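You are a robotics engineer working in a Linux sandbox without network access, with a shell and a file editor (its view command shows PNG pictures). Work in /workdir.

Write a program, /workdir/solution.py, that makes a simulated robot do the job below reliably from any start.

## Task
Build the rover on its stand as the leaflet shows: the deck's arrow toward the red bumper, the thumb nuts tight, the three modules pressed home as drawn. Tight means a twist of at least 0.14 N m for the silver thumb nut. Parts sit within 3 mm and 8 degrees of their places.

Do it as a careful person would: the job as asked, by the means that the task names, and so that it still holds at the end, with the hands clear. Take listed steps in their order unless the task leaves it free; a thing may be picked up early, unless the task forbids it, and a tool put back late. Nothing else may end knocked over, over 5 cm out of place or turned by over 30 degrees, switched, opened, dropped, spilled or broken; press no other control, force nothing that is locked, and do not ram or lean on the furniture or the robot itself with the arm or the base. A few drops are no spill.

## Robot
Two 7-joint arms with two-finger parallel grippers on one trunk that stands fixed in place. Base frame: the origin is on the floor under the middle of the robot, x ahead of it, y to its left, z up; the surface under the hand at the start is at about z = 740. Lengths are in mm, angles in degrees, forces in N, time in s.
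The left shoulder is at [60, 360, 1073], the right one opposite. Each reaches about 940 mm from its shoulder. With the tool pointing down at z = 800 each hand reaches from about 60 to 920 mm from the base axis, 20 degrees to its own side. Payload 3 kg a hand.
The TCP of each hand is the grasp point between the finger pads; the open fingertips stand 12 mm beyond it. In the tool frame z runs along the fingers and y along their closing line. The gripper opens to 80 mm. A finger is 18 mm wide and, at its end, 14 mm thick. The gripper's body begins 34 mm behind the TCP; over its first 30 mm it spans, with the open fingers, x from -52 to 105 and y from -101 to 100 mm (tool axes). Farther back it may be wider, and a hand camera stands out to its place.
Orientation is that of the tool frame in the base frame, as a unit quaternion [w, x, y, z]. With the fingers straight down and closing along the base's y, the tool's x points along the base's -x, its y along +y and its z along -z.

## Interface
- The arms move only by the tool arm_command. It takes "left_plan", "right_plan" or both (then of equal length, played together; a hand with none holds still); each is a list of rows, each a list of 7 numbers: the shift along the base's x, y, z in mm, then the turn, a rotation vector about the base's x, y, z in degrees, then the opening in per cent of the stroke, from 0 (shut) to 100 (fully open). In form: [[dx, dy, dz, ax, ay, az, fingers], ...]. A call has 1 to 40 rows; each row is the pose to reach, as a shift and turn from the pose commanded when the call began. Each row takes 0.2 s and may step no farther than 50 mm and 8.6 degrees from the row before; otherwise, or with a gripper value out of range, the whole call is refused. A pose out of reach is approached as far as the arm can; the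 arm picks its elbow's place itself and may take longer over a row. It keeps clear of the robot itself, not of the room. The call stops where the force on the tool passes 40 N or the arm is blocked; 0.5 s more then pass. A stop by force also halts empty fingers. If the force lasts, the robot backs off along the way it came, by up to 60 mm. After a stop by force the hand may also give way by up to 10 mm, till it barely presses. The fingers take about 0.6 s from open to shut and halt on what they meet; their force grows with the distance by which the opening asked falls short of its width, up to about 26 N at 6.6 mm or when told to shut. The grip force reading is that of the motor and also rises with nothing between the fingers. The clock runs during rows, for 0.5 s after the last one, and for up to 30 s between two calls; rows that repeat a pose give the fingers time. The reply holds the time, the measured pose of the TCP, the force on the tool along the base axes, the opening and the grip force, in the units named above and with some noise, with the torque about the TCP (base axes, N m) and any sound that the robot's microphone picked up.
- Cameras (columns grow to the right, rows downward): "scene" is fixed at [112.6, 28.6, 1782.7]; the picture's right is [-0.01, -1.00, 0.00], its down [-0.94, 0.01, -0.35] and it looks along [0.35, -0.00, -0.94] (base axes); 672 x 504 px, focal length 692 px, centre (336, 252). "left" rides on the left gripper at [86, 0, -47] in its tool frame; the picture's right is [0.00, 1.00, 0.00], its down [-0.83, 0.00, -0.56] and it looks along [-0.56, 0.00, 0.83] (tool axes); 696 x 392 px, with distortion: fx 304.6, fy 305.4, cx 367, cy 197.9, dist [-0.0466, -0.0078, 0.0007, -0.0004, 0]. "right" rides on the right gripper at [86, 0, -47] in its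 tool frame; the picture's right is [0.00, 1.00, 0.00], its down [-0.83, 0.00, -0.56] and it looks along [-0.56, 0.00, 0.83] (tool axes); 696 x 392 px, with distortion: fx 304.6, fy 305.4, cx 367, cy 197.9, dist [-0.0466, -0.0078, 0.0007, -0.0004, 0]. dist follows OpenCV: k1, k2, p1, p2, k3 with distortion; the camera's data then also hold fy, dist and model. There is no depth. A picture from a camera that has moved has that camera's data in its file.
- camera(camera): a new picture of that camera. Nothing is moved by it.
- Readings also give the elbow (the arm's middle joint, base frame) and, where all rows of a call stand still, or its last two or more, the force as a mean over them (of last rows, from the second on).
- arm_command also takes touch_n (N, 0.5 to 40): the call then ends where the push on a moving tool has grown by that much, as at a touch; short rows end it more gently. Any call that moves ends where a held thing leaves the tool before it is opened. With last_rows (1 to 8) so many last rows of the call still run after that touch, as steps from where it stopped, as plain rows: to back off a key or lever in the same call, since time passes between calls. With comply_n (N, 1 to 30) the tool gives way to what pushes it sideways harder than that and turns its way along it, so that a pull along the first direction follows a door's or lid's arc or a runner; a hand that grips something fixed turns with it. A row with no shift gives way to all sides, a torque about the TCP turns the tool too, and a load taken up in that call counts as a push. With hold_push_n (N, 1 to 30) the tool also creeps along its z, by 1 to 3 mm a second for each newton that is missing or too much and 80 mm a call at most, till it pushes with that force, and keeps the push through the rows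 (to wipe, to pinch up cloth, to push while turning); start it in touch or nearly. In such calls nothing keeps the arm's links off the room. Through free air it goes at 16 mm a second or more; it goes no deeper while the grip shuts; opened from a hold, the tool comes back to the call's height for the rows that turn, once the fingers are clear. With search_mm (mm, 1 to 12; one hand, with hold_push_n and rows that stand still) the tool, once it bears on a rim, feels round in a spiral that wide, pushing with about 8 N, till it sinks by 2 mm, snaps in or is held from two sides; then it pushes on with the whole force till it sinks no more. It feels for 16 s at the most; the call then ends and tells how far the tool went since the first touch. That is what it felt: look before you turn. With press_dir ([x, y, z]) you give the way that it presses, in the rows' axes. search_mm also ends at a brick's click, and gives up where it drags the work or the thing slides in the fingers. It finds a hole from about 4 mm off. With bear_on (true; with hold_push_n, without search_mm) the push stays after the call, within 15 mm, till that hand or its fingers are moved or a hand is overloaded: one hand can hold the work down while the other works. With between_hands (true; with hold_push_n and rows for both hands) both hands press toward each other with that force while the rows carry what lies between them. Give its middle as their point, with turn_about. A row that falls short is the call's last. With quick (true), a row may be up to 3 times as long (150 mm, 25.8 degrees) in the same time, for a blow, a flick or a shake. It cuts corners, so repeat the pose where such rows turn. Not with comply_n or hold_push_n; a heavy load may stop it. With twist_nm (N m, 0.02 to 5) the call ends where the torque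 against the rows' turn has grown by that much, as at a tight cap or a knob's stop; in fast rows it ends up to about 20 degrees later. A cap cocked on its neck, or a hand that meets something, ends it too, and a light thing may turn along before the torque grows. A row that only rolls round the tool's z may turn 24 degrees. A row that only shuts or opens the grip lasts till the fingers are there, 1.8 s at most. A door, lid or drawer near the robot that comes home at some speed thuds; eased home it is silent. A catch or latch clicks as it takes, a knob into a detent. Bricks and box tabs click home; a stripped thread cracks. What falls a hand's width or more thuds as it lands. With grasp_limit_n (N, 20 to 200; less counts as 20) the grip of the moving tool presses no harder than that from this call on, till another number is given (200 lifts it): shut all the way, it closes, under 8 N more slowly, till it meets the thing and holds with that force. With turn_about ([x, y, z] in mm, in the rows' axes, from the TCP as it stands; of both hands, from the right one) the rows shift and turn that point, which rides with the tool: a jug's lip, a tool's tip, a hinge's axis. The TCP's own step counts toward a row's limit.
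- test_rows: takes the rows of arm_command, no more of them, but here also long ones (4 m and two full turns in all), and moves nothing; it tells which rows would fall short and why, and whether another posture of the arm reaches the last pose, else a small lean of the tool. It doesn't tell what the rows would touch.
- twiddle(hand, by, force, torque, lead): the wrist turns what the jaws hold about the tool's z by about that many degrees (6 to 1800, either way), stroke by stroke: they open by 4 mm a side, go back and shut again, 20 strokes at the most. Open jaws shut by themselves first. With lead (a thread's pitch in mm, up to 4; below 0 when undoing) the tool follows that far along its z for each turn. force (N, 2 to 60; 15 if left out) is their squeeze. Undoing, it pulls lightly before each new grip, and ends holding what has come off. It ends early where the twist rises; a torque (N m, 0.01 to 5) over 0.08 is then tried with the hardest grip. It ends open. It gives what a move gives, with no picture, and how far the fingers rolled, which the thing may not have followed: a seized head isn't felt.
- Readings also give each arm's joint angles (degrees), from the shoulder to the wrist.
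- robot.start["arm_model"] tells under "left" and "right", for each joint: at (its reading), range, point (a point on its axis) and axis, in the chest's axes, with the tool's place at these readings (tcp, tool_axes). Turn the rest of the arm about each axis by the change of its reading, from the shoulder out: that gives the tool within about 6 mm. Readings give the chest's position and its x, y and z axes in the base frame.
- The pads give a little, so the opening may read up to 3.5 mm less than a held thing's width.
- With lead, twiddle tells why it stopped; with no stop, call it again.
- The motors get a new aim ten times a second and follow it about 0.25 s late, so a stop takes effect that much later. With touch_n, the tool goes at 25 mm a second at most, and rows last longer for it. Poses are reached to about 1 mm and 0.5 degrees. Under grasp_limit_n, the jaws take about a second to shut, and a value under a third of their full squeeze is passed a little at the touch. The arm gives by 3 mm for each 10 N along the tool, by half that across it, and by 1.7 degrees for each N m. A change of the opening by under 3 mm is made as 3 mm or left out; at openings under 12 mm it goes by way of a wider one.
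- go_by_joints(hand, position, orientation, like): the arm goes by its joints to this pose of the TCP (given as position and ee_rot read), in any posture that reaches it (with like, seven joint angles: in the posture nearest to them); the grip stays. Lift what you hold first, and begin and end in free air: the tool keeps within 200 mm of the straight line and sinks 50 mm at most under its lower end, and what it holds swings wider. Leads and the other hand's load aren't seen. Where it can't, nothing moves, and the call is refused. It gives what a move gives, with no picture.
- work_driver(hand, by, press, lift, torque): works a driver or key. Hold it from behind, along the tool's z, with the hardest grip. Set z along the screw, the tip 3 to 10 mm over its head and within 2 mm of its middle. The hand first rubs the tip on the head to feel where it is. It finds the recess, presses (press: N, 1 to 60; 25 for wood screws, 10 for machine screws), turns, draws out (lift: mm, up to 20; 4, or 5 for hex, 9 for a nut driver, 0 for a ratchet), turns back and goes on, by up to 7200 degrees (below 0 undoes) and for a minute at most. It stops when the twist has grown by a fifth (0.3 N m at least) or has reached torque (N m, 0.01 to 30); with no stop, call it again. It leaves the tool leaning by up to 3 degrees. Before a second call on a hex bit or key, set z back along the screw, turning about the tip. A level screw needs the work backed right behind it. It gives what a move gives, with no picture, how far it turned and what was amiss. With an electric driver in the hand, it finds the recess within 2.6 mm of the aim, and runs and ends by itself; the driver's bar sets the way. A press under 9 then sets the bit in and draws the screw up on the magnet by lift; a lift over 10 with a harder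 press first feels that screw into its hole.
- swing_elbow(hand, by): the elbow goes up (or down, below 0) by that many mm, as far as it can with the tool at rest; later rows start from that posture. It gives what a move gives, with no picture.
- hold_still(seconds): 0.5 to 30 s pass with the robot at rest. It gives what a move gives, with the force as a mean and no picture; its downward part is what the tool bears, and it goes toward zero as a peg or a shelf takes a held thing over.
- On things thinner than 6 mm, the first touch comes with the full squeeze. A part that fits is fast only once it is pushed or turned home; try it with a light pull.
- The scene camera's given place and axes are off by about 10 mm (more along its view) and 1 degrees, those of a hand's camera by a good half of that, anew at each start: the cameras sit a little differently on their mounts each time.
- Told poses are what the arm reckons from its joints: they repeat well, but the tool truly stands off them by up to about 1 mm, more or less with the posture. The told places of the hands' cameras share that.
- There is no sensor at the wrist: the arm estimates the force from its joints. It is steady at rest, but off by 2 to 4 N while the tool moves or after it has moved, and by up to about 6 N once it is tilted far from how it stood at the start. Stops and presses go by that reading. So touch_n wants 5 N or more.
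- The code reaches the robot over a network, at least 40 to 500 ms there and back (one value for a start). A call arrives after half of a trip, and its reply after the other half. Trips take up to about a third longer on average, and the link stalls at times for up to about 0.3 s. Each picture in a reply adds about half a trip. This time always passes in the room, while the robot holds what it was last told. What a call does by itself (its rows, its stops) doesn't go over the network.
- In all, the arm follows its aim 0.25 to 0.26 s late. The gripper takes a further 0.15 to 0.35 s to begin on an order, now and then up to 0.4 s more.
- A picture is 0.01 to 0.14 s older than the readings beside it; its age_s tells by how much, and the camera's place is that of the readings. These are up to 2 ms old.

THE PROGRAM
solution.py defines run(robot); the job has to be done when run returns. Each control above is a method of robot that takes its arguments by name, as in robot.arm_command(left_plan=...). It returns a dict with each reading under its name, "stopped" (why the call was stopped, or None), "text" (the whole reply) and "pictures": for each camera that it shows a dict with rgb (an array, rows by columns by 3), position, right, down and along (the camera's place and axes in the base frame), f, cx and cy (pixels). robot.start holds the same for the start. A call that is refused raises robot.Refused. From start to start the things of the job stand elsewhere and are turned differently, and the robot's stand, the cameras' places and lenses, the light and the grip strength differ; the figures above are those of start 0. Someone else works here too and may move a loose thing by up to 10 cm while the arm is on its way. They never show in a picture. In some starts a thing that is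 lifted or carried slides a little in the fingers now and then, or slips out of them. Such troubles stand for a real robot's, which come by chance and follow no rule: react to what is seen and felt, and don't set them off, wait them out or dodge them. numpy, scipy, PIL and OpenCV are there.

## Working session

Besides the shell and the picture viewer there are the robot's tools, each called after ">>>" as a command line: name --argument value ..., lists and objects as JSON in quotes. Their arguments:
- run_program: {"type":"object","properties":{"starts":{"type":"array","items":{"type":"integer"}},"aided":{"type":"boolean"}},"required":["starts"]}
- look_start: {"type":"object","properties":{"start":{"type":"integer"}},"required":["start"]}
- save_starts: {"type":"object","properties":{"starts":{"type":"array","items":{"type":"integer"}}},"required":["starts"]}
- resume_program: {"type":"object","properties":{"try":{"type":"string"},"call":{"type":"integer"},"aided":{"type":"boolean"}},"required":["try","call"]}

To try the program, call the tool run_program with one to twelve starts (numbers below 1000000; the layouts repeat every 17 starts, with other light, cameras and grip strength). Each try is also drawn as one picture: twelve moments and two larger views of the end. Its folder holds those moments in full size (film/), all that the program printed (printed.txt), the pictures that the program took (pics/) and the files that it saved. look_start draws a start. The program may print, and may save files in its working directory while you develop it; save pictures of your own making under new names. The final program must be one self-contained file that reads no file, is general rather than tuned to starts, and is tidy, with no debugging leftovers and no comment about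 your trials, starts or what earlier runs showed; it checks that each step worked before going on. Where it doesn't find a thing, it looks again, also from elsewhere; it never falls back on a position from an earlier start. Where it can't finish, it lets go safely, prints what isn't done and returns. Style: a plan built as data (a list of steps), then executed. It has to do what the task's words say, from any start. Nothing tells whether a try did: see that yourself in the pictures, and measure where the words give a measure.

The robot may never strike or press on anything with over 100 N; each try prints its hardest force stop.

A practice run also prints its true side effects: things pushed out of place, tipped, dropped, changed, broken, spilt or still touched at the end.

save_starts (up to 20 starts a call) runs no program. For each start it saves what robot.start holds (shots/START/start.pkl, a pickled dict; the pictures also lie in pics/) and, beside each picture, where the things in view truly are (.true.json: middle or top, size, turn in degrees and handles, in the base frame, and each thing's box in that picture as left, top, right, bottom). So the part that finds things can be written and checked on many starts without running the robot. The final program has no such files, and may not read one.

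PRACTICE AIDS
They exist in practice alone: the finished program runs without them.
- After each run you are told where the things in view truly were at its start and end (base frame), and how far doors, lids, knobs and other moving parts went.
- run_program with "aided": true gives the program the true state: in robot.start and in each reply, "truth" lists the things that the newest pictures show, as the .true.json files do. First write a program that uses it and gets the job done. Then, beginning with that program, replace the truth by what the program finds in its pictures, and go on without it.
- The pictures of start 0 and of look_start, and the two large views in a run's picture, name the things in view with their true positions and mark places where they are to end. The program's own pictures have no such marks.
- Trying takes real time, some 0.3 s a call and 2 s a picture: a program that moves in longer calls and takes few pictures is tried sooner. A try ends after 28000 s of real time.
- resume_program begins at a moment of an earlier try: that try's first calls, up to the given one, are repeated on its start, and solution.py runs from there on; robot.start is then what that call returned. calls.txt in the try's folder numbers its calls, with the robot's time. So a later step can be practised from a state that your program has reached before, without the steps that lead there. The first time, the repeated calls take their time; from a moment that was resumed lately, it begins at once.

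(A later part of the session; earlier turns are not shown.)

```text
 [{'name': 'wheel drive', 'centre': [365.0, 252.0, 768.0], 'size': [60.0, 50.0, 60.0], 'yaw': -5.0, 'tilt': 26, 'foot_top_z': [731.0, 806.0]}, {'name': 'wheel drive', 'centre': [339.0, 338.0, 768.0], 'size': [60.0, 50.0, 60.0], 'yaw': 81.0, 'tilt': 26, 'foot_top_z': [731.0, 806.0]}, {'name': 'wheel drive', 'centre': [617.0, 409.0, 763.0], 'size': [60.0, 50.0, 60.0], 'yaw': -69.0, 'tilt': 37, 'foot_top_z': [724.0, 802.0]}, {'name': 'wheel drive', 'centre': [535.0, 313.0, 771.0], 'size': [60.0, 50.0, 60.0], 'yaw': 76.0, 'tilt': 25, 'foot_top_z': [728.0, 814.0]}, {'name': 'rover battery', 'centre': [409.0, 128.0, 757.0], 'size': [36.0, 70.0, 19.0], 'yaw': -46.0, 'tilt': 0, 'foot_top_z': [748.0, 767.0]}, {'name': 'deck spacer', 'centre': [359.0, -20.0, 760.0], 'size': [12.0, 12.0, 24.0], 'yaw': 176.0, 'tilt': 0, 'foot_top_z': [748.0, 772.0]}, {'name': 'deck spacer', 'centre': [426.0, -169.0, 760.0], 'size': [12.0, 12.0, 24.0], 'yaw': 53.0, 'tilt': 0, 'foot_top_z': [748.0, 772.0]}, {'name': 'deck spacer', 'centre': [605.0, -27.0, 746.0], 'size': [12.0, 12.0, 24.0], 'yaw': 93.0, 'tilt': 90, 'foot_top_z': [738.0, 754.0]}, {'name': 'deck spacer', 'centre': [389.0, -186.0, 760.0], 'size': [12.0, 12.0, 24.0], 'yaw': -161.0, 'tilt': 0, 'foot_top_z': [748.0, 772.0]}, {'name': 'rover deck', 'centre': [528.0, -173.0, 781.0], 'size': [200.0, 86.0, 42.0], 'yaw': -90.0, 'tilt': 0, 'foot_top_z': [760.0, 802.0]}, {'name': 'silver thumb nut', 'centre': [307.0, 106.0, 750.0], 'size': [22.0, 21.0, 12.0], 'yaw': -90.0, 'tilt': 48, 'foot_top_z': [738.0, 762.0]}, {'name': 'silver thumb nut', 'centre': [302.0, -19.0, 750.0], 'size': [22.0, 21.0, 12.0], 'yaw': -90.0, 'tilt': 90, 'foot_top_z': [736.0, 765.0]}, {'name': 'silver thumb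 nut', 'centre': [306.0, -103.0, 749.0], 'size': [22.0, 21.0, 12.0], 'yaw': -92.0, 'tilt': 44, 'foot_top_z': [738.0, 761.0]}, {'name': 'silver thumb nut', 'centre': [342.0, -233.0, 754.0], 'size': [22.0, 21.0, 12.0], 'yaw': -131.0, 'tilt': 0, 'foot_top_z': [748.0, 760.0]}, {'name': 'motor driver', 'centre': [408.0, -237.0, 757.0], 'size': [34.0, 40.0, 19.0], 'yaw': -60.0, 'tilt': 30, 'foot_top_z': [741.0, 774.0]}, {'name': 'rover controller', 'centre': [388.0, -373.0, 746.0], 'size': [21.0, 53.0, 12.0], 'yaw': 176.0, 'tilt': 0, 'foot_top_z': [740.0, 752.0]}], 'pictures': {}} 0.22461271286010742
roll None 4.199999999999989 1.909447431564331 [450.0, -199.3, 951.0] [24.4, -10.5, -2.2, 150.5, -1.0, 39.9, 103.2] [58.3, -13.0, -37.0, 150.2, -11.9, 40.7, -194.9]

start 5: the program ran to its end; ended at 77 s after 66 calls; force stops 0; side effects: none; picture: runs/007_start5/film.png
truly, at the start (base frame, mm): wheel drive middle [573.0, 289.0, 768.0], turned 59.0 degrees; wheel drive middle [469.0, 164.0, 768.0], turned 134.0 degrees; wheel drive middle [510.0, 34.0, 768.0], turned -141.0 degrees; wheel drive middle [721.0, 130.0, 763.0], turned -77.0 degrees; rover battery middle [430.0, -58.0, 757.0], turned -73.0 degrees; deck spacer middle [420.0, -177.0, 760.0], turned 1.0 degrees; deck spacer middle [504.0, -330.0, 760.0], turned -33.0 degrees; deck spacer middle [527.0, -247.0, 760.0], turned 69.0 degrees; deck spacer middle [626.0, -447.0, 760.0], turned -179.0 degrees; rover deck middle [628.0, -323.0, 781.0], turned -90.0 degrees; silver thumb nut middle [401.0, 151.0, 750.0], turned -86.0 degrees; silver thumb nut middle [417.0, -125.0, 754.0], turned -113.0 degrees; silver thumb nut middle [466.0, -279.0, 754.0], turned -13.0 degrees; silver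 thumb nut middle [414.0, 106.0, 754.0], turned -169.0 degrees; motor driver middle [555.0, -298.0, 757.0], turned 19.0 degrees; rover controller middle [730.0, -189.0, 746.0], turned -129.0 degrees
truly, at the end (base frame, mm): wheel drive middle [573.0, 289.0, 768.0], turned 59.0 degrees; wheel drive middle [469.0, 164.0, 768.0], turned 134.0 degrees; wheel drive middle [510.0, 34.0, 768.0], turned -141.0 degrees; wheel drive middle [721.0, 130.0, 763.0], turned -77.0 degrees; rover battery middle [430.0, -58.0, 757.0], turned -73.0 degrees; deck spacer middle [420.0, -177.0, 760.0], turned 1.0 degrees; deck spacer middle [504.0, -330.0, 760.0], turned -33.0 degrees; deck spacer middle [527.0, -247.0, 760.0], turned 69.0 degrees; deck spacer middle [626.0, -447.0, 760.0], turned -179.0 degrees; rover deck middle [628.0, -323.0, 781.0], turned -90.0 degrees; silver thumb nut middle [401.0, 151.0, 750.0], turned -86.0 degrees; silver thumb nut middle [417.0, -125.0, 754.0], turned -113.0 degrees; silver thumb nut middle [466.0, -279.0, 754.0], turned -13.0 degrees; silver thumb nut middle [414.0, 106.0, 754.0], turned -169.0 degrees; motor driver middle [555.0, -298.0, 757.0], turned 19.0 degrees; rover controller middle [730.0, -189.0, 746.0], turned -129.0 degrees
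 [{'name': 'wheel drive', 'centre': [573.0, 289.0, 768.0], 'size': [60.0, 50.0, 60.0], 'yaw': 59.0, 'tilt': 26, 'foot_top_z': [731.0, 806.0]}, {'name': 'wheel drive', 'centre': [469.0, 164.0, 768.0], 'size': [60.0, 50.0, 60.0], 'yaw': 134.0, 'tilt': 26, 'foot_top_z': [731.0, 806.0]}, {'name': 'wheel drive', 'centre': [510.0, 34.0, 768.0], 'size': [60.0, 50.0, 60.0], 'yaw': -141.0, 'tilt': 26, 'foot_top_z': [731.0, 806.0]}, {'name': 'wheel drive', 'centre': [721.0, 130.0, 763.0], 'size': [60.0, 50.0, 60.0], 'yaw': -77.0, 'tilt': 37, 'foot_top_z': [724.0, 802.0]}, {'name': 'rover battery', 'centre': [430.0, -58.0, 757.0], 'size': [36.0, 70.0, 19.0], 'yaw': -73.0, 'tilt': 0, 'foot_top_z': [748.0, 767.0]}, {'name': 'deck spacer', 'centre': [420.0, -177.0, 760.0], 'size': [12.0, 12.0, 24.0], 'yaw': 1.0, 'tilt': 0, 'foot_top_z': [748.0, 772.0]}, {'name': 'deck spacer', 'centre': [504.0, -330.0, 760.0], 'size': [12.0, 12.0, 24.0], 'yaw': -33.0, 'tilt': 0, 'foot_top_z': [748.0, 772.0]}, {'name': 'deck spacer', 'centre': [527.0, -247.0, 760.0], 'size': [12.0, 12.0, 24.0], 'yaw': 69.0, 'tilt': 0, 'foot_top_z': [748.0, 772.0]}, {'name': 'deck spacer', 'centre': [626.0, -447.0, 760.0], 'size': [12.0, 12.0, 24.0], 'yaw': -179.0, 'tilt': 0, 'foot_top_z': [748.0, 772.0]}, {'name': 'rover deck', 'centre': [628.0, -323.0, 781.0], 'size': [200.0, 86.0, 42.0], 'yaw': -90.0, 'tilt': 0, 'foot_top_z': [760.0, 802.0]}, {'name': 'silver thumb nut', 'centre': [401.0, 151.0, 750.0], 'size': [22.0, 21.0, 12.0], 'yaw': -86.0, 'tilt': 90, 'foot_top_z': [736.0, 765.0]}, {'name': 'silver thumb nut', 'centre': [417.0, -125.0, 754.0], 'size': [22.0, 21.0, 12.0], 'yaw': -113.0, 'tilt': 0, 'foot_top_z': [748.0, 760.0]}, {'name': 'silver thumb nut', 'centre': [466.0, -279.0, 754.0], 'size': [22.0, 21.0, 12.0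], 'yaw': -13.0, 'tilt': 0, 'foot_top_z': [748.0, 760.0]}, {'name': 'silver thumb nut', 'centre': [414.0, 106.0, 754.0], 'size': [22.0, 21.0, 12.0], 'yaw': -169.0, 'tilt': 0, 'foot_top_z': [748.0, 760.0]}, {'name': 'motor driver', 'centre': [555.0, -298.0, 757.0], 'size': [34.0, 40.0, 19.0], 'yaw': 19.0, 'tilt': 30, 'foot_top_z': [741.0, 774.0]}, {'name': 'rover controller', 'centre': [730.0, -189.0, 746.0], 'size': [21.0, 53.0, 12.0], 'yaw': -129.0, 'tilt': 0, 'foot_top_z': [740.0, 752.0]}], 'pictures': {}} 0.08392667770385742
roll None 3.3000000000000114 1.6351914405822754 [450.0, -199.3, 950.5] [20.1, -10.6, 2.3, 150.6, 0.5, 39.7, 102.0] [47.3, -11.6, -25.6, 150.6, -7.8, 39.9, -197.8]

start 6: the program ran to its end; ended at 76 s after 66 calls; force stops 0; side effects: none; picture: runs/007_start6/film.png
truly, at the start (base frame, mm): wheel drive middle [630.0, 253.0, 768.0], turned -165.0 degrees; wheel drive middle [563.0, 158.0, 781.0], turned -43.0 degrees; wheel drive middle [681.0, 173.0, 760.0], turned -90.0 degrees; wheel drive middle [432.0, 336.0, 768.0], turned 102.0 degrees; rover battery middle [421.0, 64.0, 757.0], turned 137.0 degrees; deck spacer middle [364.0, 285.0, 760.0], turned 81.0 degrees; deck spacer middle [473.0, -150.0, 760.0], turned 11.0 degrees; deck spacer middle [666.0, -142.0, 752.0], turned 21.0 degrees; deck spacer middle [512.0, -249.0, 760.0], turned 163.0 degrees; rover deck middle [578.0, -273.0, 781.0], turned -90.0 degrees; silver thumb nut middle [355.0, 143.0, 749.0], turned 116.0 degrees; silver thumb nut middle [377.0, -399.0, 754.0], turned -107.0 degrees; silver thumb nut middle [651.0, -15.0, 748.0], turned -87.0 degrees; silver thumb nut middle [374.0, -87.0, 754.0], turned 52.0 degrees; motor driver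 middle [463.0, -240.0, 762.0], turned -90.0 degrees; rover controller middle [653.0, -79.0, 746.0], turned 175.0 degrees
truly, at the end (base frame, mm): wheel drive middle [630.0, 253.0, 768.0], turned -165.0 degrees; wheel drive middle [563.0, 158.0, 781.0], turned -43.0 degrees; wheel drive middle [681.0, 173.0, 760.0], turned -90.0 degrees; wheel drive middle [432.0, 336.0, 768.0], turned 102.0 degrees; rover battery middle [421.0, 64.0, 757.0], turned 137.0 degrees; deck spacer middle [364.0, 285.0, 760.0], turned 81.0 degrees; deck spacer middle [473.0, -150.0, 760.0], turned 11.0 degrees; deck spacer middle [512.0, -249.0, 760.0], turned 163.0 degrees; rover deck middle [578.0, -273.0, 781.0], turned -90.0 degrees; silver thumb nut middle [355.0, 143.0, 749.0], turned 116.0 degrees; silver thumb nut middle [377.0, -399.0, 754.0], turned -107.0 degrees; silver thumb nut middle [651.0, -15.0, 748.0], turned -87.0 degrees; silver thumb nut middle [374.0, -87.0, 754.0], turned 52.0 degrees; motor driver middle [463.0, -240.0, 762.0], turned -90.0 degrees; rover controller middle [653.0, -79.0, 746.0], turned 175.0 degrees; range sensor middle [445.0, -420.0, 751.0], turned -102.0 degrees
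truth': [{'name': 'wheel drive', 'centre': [630.0, 253.0, 768.0], 'size': [60.0, 50.0, 60.0], 'yaw': -165.0, 'tilt': 26, 'foot_top_z': [731.0, 806.0]}, {'name': 'wheel drive', 'centre': [563.0, 158.0, 781.0], 'size': [60.0, 50.0, 60.0], 'yaw': -43.0, 'tilt': 0, 'foot_top_z': [751.0, 811.0]}, {'name': 'wheel drive', 'centre': [681.0, 173.0, 760.0], 'size': [60.0, 50.0, 60.0], 'yaw': -90.0, 'tilt': 26, 'foot_top_z': [723.0, 798.0]}, {'name': 'wheel drive', 'centre': [432.0, 336.0, 768.0], 'size': [60.0, 50.0, 60.0], 'yaw': 102.0, 'tilt': 26, 'foot_top_z': [731.0, 806.0]}, {'name': 'rover battery', 'centre': [421.0, 64.0, 757.0], 'size': [36.0, 70.0, 19.0], 'yaw': 137.0, 'tilt': 0, 'foot_top_z': [748.0, 767.0]}, {'name': 'deck spacer', 'centre': [364.0, 285.0, 760.0], 'size': [12.0, 12.0, 24.0], 'yaw': 81.0, 'tilt': 0, 'foot_top_z': [748.0, 772.0]}, {'name': 'deck spacer', 'centre': [473.0, -150.0, 760.0], 'size': [12.0, 12.0, 24.0], 'yaw': 11.0, 'tilt': 0, 'foot_top_z': [748.0, 772.0]}, {'name': 'deck spacer', 'centre': [666.0, -142.0, 752.0], 'size': [12.0, 12.0, 24.0], 'yaw': 21.0, 'tilt': 0, 'foot_top_z': [740.0, 764.0]}, {'name': 'deck spacer', 'centre': [512.0, -249.0, 760.0], 'size': [12.0, 12.0, 24.0], 'yaw': 163.0, 'tilt': 0, 'foot_top_z': [748.0, 772.0]}, {'name': 'rover deck', 'centre': [578.0, -273.0, 781.0], 'size': [200.0, 86.0, 42.0], 'yaw': -90.0, 'tilt': 0, 'foot_top_z': [760.0, 802.0]}, {'name': 'silver thumb nut', 'centre': [355.0, 143.0, 749.0], 'size': [22.0, 21.0, 12.0], 'yaw': 116.0, 'tilt': 43, 'foot_top_z': [735.0, 764.0]}, {'name': 'silver thumb nut', 'centre': [377.0, -399.0, 754.0], 'size': [22.0, 21.0, 12.0], 'yaw': -107.0, 'tilt': 0, 'foot_top_z': [748.0, 760.0]}, {'name': 'silver thumb nut', 'centre': [651.0, -15.0, 748.0], 'size': [22.0, 21.0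, 12.0], 'yaw': -87.0, 'tilt': 22, 'foot_top_z': [738.0, 758.0]}, {'name': 'silver thumb nut', 'centre': [374.0, -87.0, 754.0], 'size': [22.0, 21.0, 12.0], 'yaw': 52.0, 'tilt': 0, 'foot_top_z': [748.0, 760.0]}, {'name': 'motor driver', 'centre': [463.0, -240.0, 762.0], 'size': [34.0, 40.0, 19.0], 'yaw': -90.0, 'tilt': 0, 'foot_top_z': [752.0, 771.0]}, {'name': 'rover controller', 'centre': [653.0, -79.0, 746.0], 'size': [21.0, 53.0, 12.0], 'yaw': 175.0, 'tilt': 45, 'foot_top_z': [734.0, 758.0]}], 'pictures': {}} 0.0715949535369873
roll None 3.200000000000003 1.5319643020629883 [450.1, -200.0, 950.4] [13.7, -10.6, 8.8, 150.4, 2.6, 40.1, 100.5] [45.0, -11.5, -23.4, 150.6, -7.1, 39.9, -198.5]

start 7: the program ran to its end; ended at 78 s after 66 calls; force stops 0; side effects: none; picture: runs/007_start7/film.png
truly, at the start (base frame, mm): wheel drive middle [555.0, 222.0, 781.0], turned -90.0 degrees; wheel drive middle [679.0, 395.0, 768.0], turned -109.0 degrees; wheel drive middle [756.0, 198.0, 763.0], turned -88.0 degrees; wheel drive middle [484.0, 349.0, 768.0], turned 90.0 degrees; rover battery middle [484.0, 154.0, 757.0], turned 96.0 degrees; deck spacer middle [488.0, -124.0, 760.0], turned 168.0 degrees; deck spacer middle [762.0, -34.0, 752.0], turned 128.0 degrees; deck spacer middle [601.0, -145.0, 760.0], turned -83.0 degrees; deck spacer middle [728.0, -57.0, 760.0], turned 93.0 degrees; rover deck middle [678.0, -223.0, 781.0], turned -90.0 degrees; silver thumb nut middle [476.0, -70.0, 754.0], turned -63.0 degrees; silver thumb nut middle [481.0, 9.0, 754.0], turned -170.0 degrees; silver thumb nut middle [715.0, 7.0, 754.0], turned -66.0 degrees; silver thumb nut middle [473.0, -270.0, 754.0], turned 151.0 degrees; motor driver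 middle [574.0, -90.0, 758.0], turned -160.0 degrees; rover controller middle [596.0, -250.0, 754.0], turned -179.0 degrees
truly, at the end (base frame, mm): wheel drive middle [555.0, 222.0, 781.0], turned -90.0 degrees; wheel drive middle [679.0, 395.0, 768.0], turned -109.0 degrees; wheel drive middle [756.0, 198.0, 763.0], turned -88.0 degrees; wheel drive middle [484.0, 349.0, 768.0], turned 90.0 degrees; rover battery middle [484.0, 154.0, 757.0], turned 96.0 degrees; deck spacer middle [488.0, -124.0, 760.0], turned 168.0 degrees; deck spacer middle [762.0, -34.0, 752.0], turned 128.0 degrees; deck spacer middle [601.0, -145.0, 760.0], turned -83.0 degrees; deck spacer middle [728.0, -57.0, 760.0], turned 93.0 degrees; rover deck middle [678.0, -223.0, 781.0], turned -90.0 degrees; silver thumb nut middle [476.0, -70.0, 754.0], turned -63.0 degrees; silver thumb nut middle [481.0, 9.0, 754.0], turned -170.0 degrees; silver thumb nut middle [715.0, 7.0, 754.0], turned -66.0 degrees; silver thumb nut middle [473.0, -270.0, 754.0], turned 151.0 degrees; motor driver middle [574.0, -90.0, 758.0], turned -160.0 degrees; rover controller middle [596.0, -250.0, 754.0], turned -179.0 degrees
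ruth': [{'name': 'wheel drive', 'centre': [555.0, 222.0, 781.0], 'size': [60.0, 50.0, 60.0], 'yaw': -90.0, 'tilt': 0, 'foot_top_z': [751.0, 811.0]}, {'name': 'wheel drive', 'centre': [679.0, 395.0, 768.0], 'size': [60.0, 50.0, 60.0], 'yaw': -109.0, 'tilt': 26, 'foot_top_z': [731.0, 806.0]}, {'name': 'wheel drive', 'centre': [756.0, 198.0, 763.0], 'size': [60.0, 50.0, 60.0], 'yaw': -88.0, 'tilt': 37, 'foot_top_z': [724.0, 802.0]}, {'name': 'wheel drive', 'centre': [484.0, 349.0, 768.0], 'size': [60.0, 50.0, 60.0], 'yaw': 90.0, 'tilt': 26, 'foot_top_z': [731.0, 806.0]}, {'name': 'rover battery', 'centre': [484.0, 154.0, 757.0], 'size': [36.0, 70.0, 19.0], 'yaw': 96.0, 'tilt': 0, 'foot_top_z': [748.0, 767.0]}, {'name': 'deck spacer', 'centre': [488.0, -124.0, 760.0], 'size': [12.0, 12.0, 24.0], 'yaw': 168.0, 'tilt': 0, 'foot_top_z': [748.0, 772.0]}, {'name': 'deck spacer', 'centre': [762.0, -34.0, 752.0], 'size': [12.0, 12.0, 24.0], 'yaw': 128.0, 'tilt': 0, 'foot_top_z': [740.0, 764.0]}, {'name': 'deck spacer', 'centre': [601.0, -145.0, 760.0], 'size': [12.0, 12.0, 24.0], 'yaw': -83.0, 'tilt': 0, 'foot_top_z': [748.0, 772.0]}, {'name': 'deck spacer', 'centre': [728.0, -57.0, 760.0], 'size': [12.0, 12.0, 24.0], 'yaw': 93.0, 'tilt': 0, 'foot_top_z': [748.0, 772.0]}, {'name': 'rover deck', 'centre': [678.0, -223.0, 781.0], 'size': [200.0, 86.0, 42.0], 'yaw': -90.0, 'tilt': 0, 'foot_top_z': [760.0, 802.0]}, {'name': 'silver thumb nut', 'centre': [476.0, -70.0, 754.0], 'size': [22.0, 21.0, 12.0], 'yaw': -63.0, 'tilt': 0, 'foot_top_z': [748.0, 760.0]}, {'name': 'silver thumb nut', 'centre': [481.0, 9.0, 754.0], 'size': [22.0, 21.0, 12.0], 'yaw': -170.0, 'tilt': 0, 'foot_top_z': [748.0, 760.0]}, {'name': 'silver thumb nut', 'centre': [715.0, 7.0, 754.0], 'size': [22.0, 21.0, 12.0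], 'yaw': -66.0, 'tilt': 0, 'foot_top_z': [748.0, 760.0]}, {'name': 'silver thumb nut', 'centre': [473.0, -270.0, 754.0], 'size': [22.0, 21.0, 12.0], 'yaw': 151.0, 'tilt': 0, 'foot_top_z': [748.0, 760.0]}, {'name': 'motor driver', 'centre': [574.0, -90.0, 758.0], 'size': [34.0, 40.0, 19.0], 'yaw': -160.0, 'tilt': 0, 'foot_top_z': [748.0, 767.0]}, {'name': 'rover controller', 'centre': [596.0, -250.0, 754.0], 'size': [21.0, 53.0, 12.0], 'yaw': -179.0, 'tilt': 45, 'foot_top_z': [742.0, 766.0]}], 'pictures': {}} 0.07317781448364258
roll None 3.3000000000000114 1.545722484588623 [451.1, -199.8, 949.7] [26.5, -10.2, -4.3, 150.4, -1.5, 40.0, 103.3] [57.1, -12.4, -35.8, 150.1, -10.8, 40.6, -195.6]

start 8: the program ran to its end; ended at 94 s after 66 calls; force stops 0; side effects: none; picture: runs/007_start8/film.png
truly, at the start (base frame, mm): wheel drive middle [357.0, 211.0, 768.0], turned -12.0 degrees; wheel drive middle [367.0, 274.0, 768.0], turned -90.0 degrees; wheel drive middle [475.0, 160.0, 773.0], turned 115.0 degrees; wheel drive middle [587.0, 215.0, 768.0], turned 174.0 degrees; rover battery middle [334.0, 58.0, 757.0], turned -33.0 degrees; deck spacer middle [335.0, -268.0, 760.0], turned -162.0 degrees; deck spacer middle [585.0, -154.0, 760.0], turned -8.0 degrees; deck spacer middle [448.0, -319.0, 760.0], turned -92.0 degrees; deck spacer middle [443.0, -185.0, 760.0], turned 148.0 degrees; rover deck middle [528.0, -273.0, 781.0], turned -90.0 degrees; silver thumb nut middle [351.0, -150.0, 754.0], turned -3.0 degrees; silver thumb nut middle [375.0, -13.0, 754.0], turned 26.0 degrees; silver thumb nut middle [321.0, -321.0, 754.0], turned 53.0 degrees; silver thumb nut middle [322.0, -213.0, 754.0], turned -122.0 degrees; motor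 driver middle [377.0, -311.0, 757.0], turned -172.0 degrees; rover controller middle [602.0, -94.0, 752.0], turned 107.0 degrees
truly, at the end (base frame, mm): wheel drive middle [357.0, 211.0, 768.0], turned -12.0 degrees; wheel drive middle [367.0, 274.0, 768.0], turned -90.0 degrees; wheel drive middle [475.0, 160.0, 773.0], turned 115.0 degrees; wheel drive middle [587.0, 215.0, 768.0], turned 174.0 degrees; rover battery middle [334.0, 58.0, 757.0], turned -33.0 degrees; deck spacer middle [335.0, -268.0, 760.0], turned -162.0 degrees; deck spacer middle [585.0, -154.0, 760.0], turned -8.0 degrees; deck spacer middle [448.0, -319.0, 760.0], turned -92.0 degrees; deck spacer middle [443.0, -185.0, 760.0], turned 148.0 degrees; rover deck middle [528.0, -273.0, 781.0], turned -90.0 degrees; silver thumb nut middle [351.0, -150.0, 754.0], turned -3.0 degrees; silver thumb nut middle [375.0, -13.0, 754.0], turned 26.0 degrees; silver thumb nut middle [321.0, -321.0, 754.0], turned 53.0 degrees; silver thumb nut middle [322.0, -213.0, 754.0], turned -122.0 degrees; motor driver middle [377.0, -311.0, 757.0], turned -172.0 degrees; rover controller middle [602.0, -94.0, 752.0], turned 107.0 degrees
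ch': '', 'truth': [{'name': 'wheel drive', 'centre': [357.0, 211.0, 768.0], 'size': [60.0, 50.0, 60.0], 'yaw': -12.0, 'tilt': 26, 'foot_top_z': [731.0, 806.0]}, {'name': 'wheel drive', 'centre': [367.0, 274.0, 768.0], 'size': [60.0, 50.0, 60.0], 'yaw': -90.0, 'tilt': 26, 'foot_top_z': [731.0, 806.0]}, {'name': 'wheel drive', 'centre': [475.0, 160.0, 773.0], 'size': [60.0, 50.0, 60.0], 'yaw': 115.0, 'tilt': 90, 'foot_top_z': [738.0, 809.0]}, {'name': 'wheel drive', 'centre': [587.0, 215.0, 768.0], 'size': [60.0, 50.0, 60.0], 'yaw': 174.0, 'tilt': 26, 'foot_top_z': [731.0, 806.0]}, {'name': 'rover battery', 'centre': [334.0, 58.0, 757.0], 'size': [36.0, 70.0, 19.0], 'yaw': -33.0, 'tilt': 0, 'foot_top_z': [748.0, 767.0]}, {'name': 'deck spacer', 'centre': [335.0, -268.0, 760.0], 'size': [12.0, 12.0, 24.0], 'yaw': -162.0, 'tilt': 0, 'foot_top_z': [748.0, 772.0]}, {'name': 'deck spacer', 'centre': [585.0, -154.0, 760.0], 'size': [12.0, 12.0, 24.0], 'yaw': -8.0, 'tilt': 0, 'foot_top_z': [748.0, 772.0]}, {'name': 'deck spacer', 'centre': [448.0, -319.0, 760.0], 'size': [12.0, 12.0, 24.0], 'yaw': -92.0, 'tilt': 0, 'foot_top_z': [748.0, 772.0]}, {'name': 'deck spacer', 'centre': [443.0, -185.0, 760.0], 'size': [12.0, 12.0, 24.0], 'yaw': 148.0, 'tilt': 0, 'foot_top_z': [748.0, 772.0]}, {'name': 'rover deck', 'centre': [528.0, -273.0, 781.0], 'size': [200.0, 86.0, 42.0], 'yaw': -90.0, 'tilt': 0, 'foot_top_z': [760.0, 802.0]}, {'name': 'silver thumb nut', 'centre': [351.0, -150.0, 754.0], 'size': [22.0, 21.0, 12.0], 'yaw': -3.0, 'tilt': 0, 'foot_top_z': [748.0, 760.0]}, {'name': 'silver thumb nut', 'centre': [375.0, -13.0, 754.0], 'size': [22.0, 21.0, 12.0], 'yaw': 26.0, 'tilt': 0, 'foot_top_z': [748.0, 760.0]}, {'name': 'silver thumb nut', 'centre': [321.0, -321.0, 754.0], 'size':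 [22.0, 21.0, 12.0], 'yaw': 53.0, 'tilt': 0, 'foot_top_z': [748.0, 760.0]}, {'name': 'silver thumb nut', 'centre': [322.0, -213.0, 754.0], 'size': [22.0, 21.0, 12.0], 'yaw': -122.0, 'tilt': 0, 'foot_top_z': [748.0, 760.0]}, {'name': 'motor driver', 'centre': [377.0, -311.0, 757.0], 'size': [34.0, 40.0, 19.0], 'yaw': -172.0, 'tilt': 30, 'foot_top_z': [741.0, 774.0]}, {'name': 'rover controller', 'centre': [602.0, -94.0, 752.0], 'size': [21.0, 53.0, 12.0], 'yaw': 107.0, 'tilt': 17, 'foot_top_z': [737.0, 766.0]}], 'pictures': {}} 0.16435480117797852
roll None 4.0 1.6060187816619873 [450.1, -199.6, 949.7] [4.5, -10.8, 18.2, 150.3, 5.2, 40.1, 98.4] [34.2, -10.6, -12.2, 150.5, -3.2, 39.9, -201.2]
```

```bash
cd /workdir; ls -ld --time-style=full-iso runs/*/survey.pkl | cut -c30-
```

```text
8157 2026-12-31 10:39:26.493097062 +0000 runs/007_start1/survey.pkl
8089 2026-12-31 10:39:45.721097873 +0000 runs/007_start17/survey.pkl
8069 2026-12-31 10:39:32.797097328 +0000 runs/007_start2/survey.pkl
9050 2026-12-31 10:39:27.909097122 +0000 runs/007_start3/survey.pkl
8107 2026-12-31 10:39:46.817097920 +0000 runs/007_start4/survey.pkl
8716 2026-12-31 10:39:23.977096956 +0000 runs/007_start5/survey.pkl
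8145 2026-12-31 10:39:41.109097679 +0000 runs/007_start6/survey.pkl
9143 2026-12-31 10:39:31.657097280 +0000 runs/007_start7/survey.pkl
8238 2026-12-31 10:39:40.641097659 +0000 runs/007_start8/survey.pkl
```

```bash
cd /workdir && ls -la . dev dev/src runs | head -100
```

```text
.:
total 60
drwxr-xr-x  8 agent agent  4096 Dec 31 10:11 .
drwxr-xr-x 22 root  root   4096 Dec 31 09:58 ..
drwxr-xr-x  3 agent agent  4096 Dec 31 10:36 dev
drwxr-xr-x  2 agent agent  4096 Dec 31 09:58 pics
drwxr-xr-x 15 agent agent  4096 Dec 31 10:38 runs
drwxr-xr-x 23 agent agent  4096 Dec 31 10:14 shots
-rw-r--r--  1 agent agent 21379 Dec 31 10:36 solution.py
drwxr-xr-x  3 agent agent  4096 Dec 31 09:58 start0
drwxr-xr-x  2 agent agent  4096 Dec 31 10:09 v

dev:
total 56
drwxr-xr-x 3 agent agent 4096 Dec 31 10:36 .
drwxr-xr-x 8 agent agent 4096 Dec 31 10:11 ..
-rw-r--r-- 1 agent agent 2166 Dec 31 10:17 cal0.py
-rw-r--r-- 1 agent agent 3856 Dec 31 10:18 cal_l.pkl
-rw-r--r-- 1 agent agent 3856 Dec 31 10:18 cal_r.pkl
-rw-r--r-- 1 agent agent 3584 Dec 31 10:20 fitdev.py
-rw-r--r-- 1 agent agent 3387 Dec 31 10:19 geo.py
-rw-r--r-- 1 agent agent 1740 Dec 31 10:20 m1.py
-rw-r--r-- 1 agent agent 3380 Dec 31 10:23 m2.py
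-rw-r--r-- 1 agent agent 1482 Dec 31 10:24 m3.py
-rw-r--r-- 1 agent agent  926 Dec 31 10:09 show.py
drwxr-xr-x 2 agent agent 4096 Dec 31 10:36 src
-rw-r--r-- 1 agent agent 1775 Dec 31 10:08 x_base.py
-rw-r--r-- 1 agent agent 2946 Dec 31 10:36 x_survey.py

dev/src:
total 36
drwxr-xr-x 2 agent agent 4096 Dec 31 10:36 .
drwxr-xr-x 3 agent agent 4096 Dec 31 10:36 ..
-rw-r--r-- 1 agent agent 8769 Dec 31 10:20 a_geom.py
-rw-r--r-- 1 agent agent 2942 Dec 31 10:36 b_kit.py
-rw-r--r-- 1 agent agent 5656 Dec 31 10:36 c_view.py
-rw-r--r-- 1 agent agent 1066 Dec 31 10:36 f_arm.py

runs:
total 60
drwxr-xr-x 15 agent agent 4096 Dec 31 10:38 .
drwxr-xr-x  8 agent agent 4096 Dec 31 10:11 ..
drwxr-xr-x  3 agent agent 4096 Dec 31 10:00 002_start1
drwxr-xr-x  4 agent agent 4096 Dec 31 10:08 003_start0
drwxr-xr-x  4 agent agent 4096 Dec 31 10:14 004_start0
drwxr-xr-x  4 agent agent 4096 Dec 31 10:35 006_start0
drwxr-xr-x  4 agent agent 4096 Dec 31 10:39 007_start1
drwxr-xr-x  4 agent agent 4096 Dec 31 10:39 007_start17
drwxr-xr-x  4 agent agent 4096 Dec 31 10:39 007_start2
drwxr-xr-x  4 agent agent 4096 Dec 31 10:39 007_start3
drwxr-xr-x  4 agent agent 4096 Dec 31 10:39 007_start4
drwxr-xr-x  4 agent agent 4096 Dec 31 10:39 007_start5
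drwxr-xr-x  4 agent agent 4096 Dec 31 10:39 007_start6
drwxr-xr-x  4 agent agent 4096 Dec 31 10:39 007_start7
drwxr-xr-x  4 agent agent 4096 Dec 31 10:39 007_start8
```

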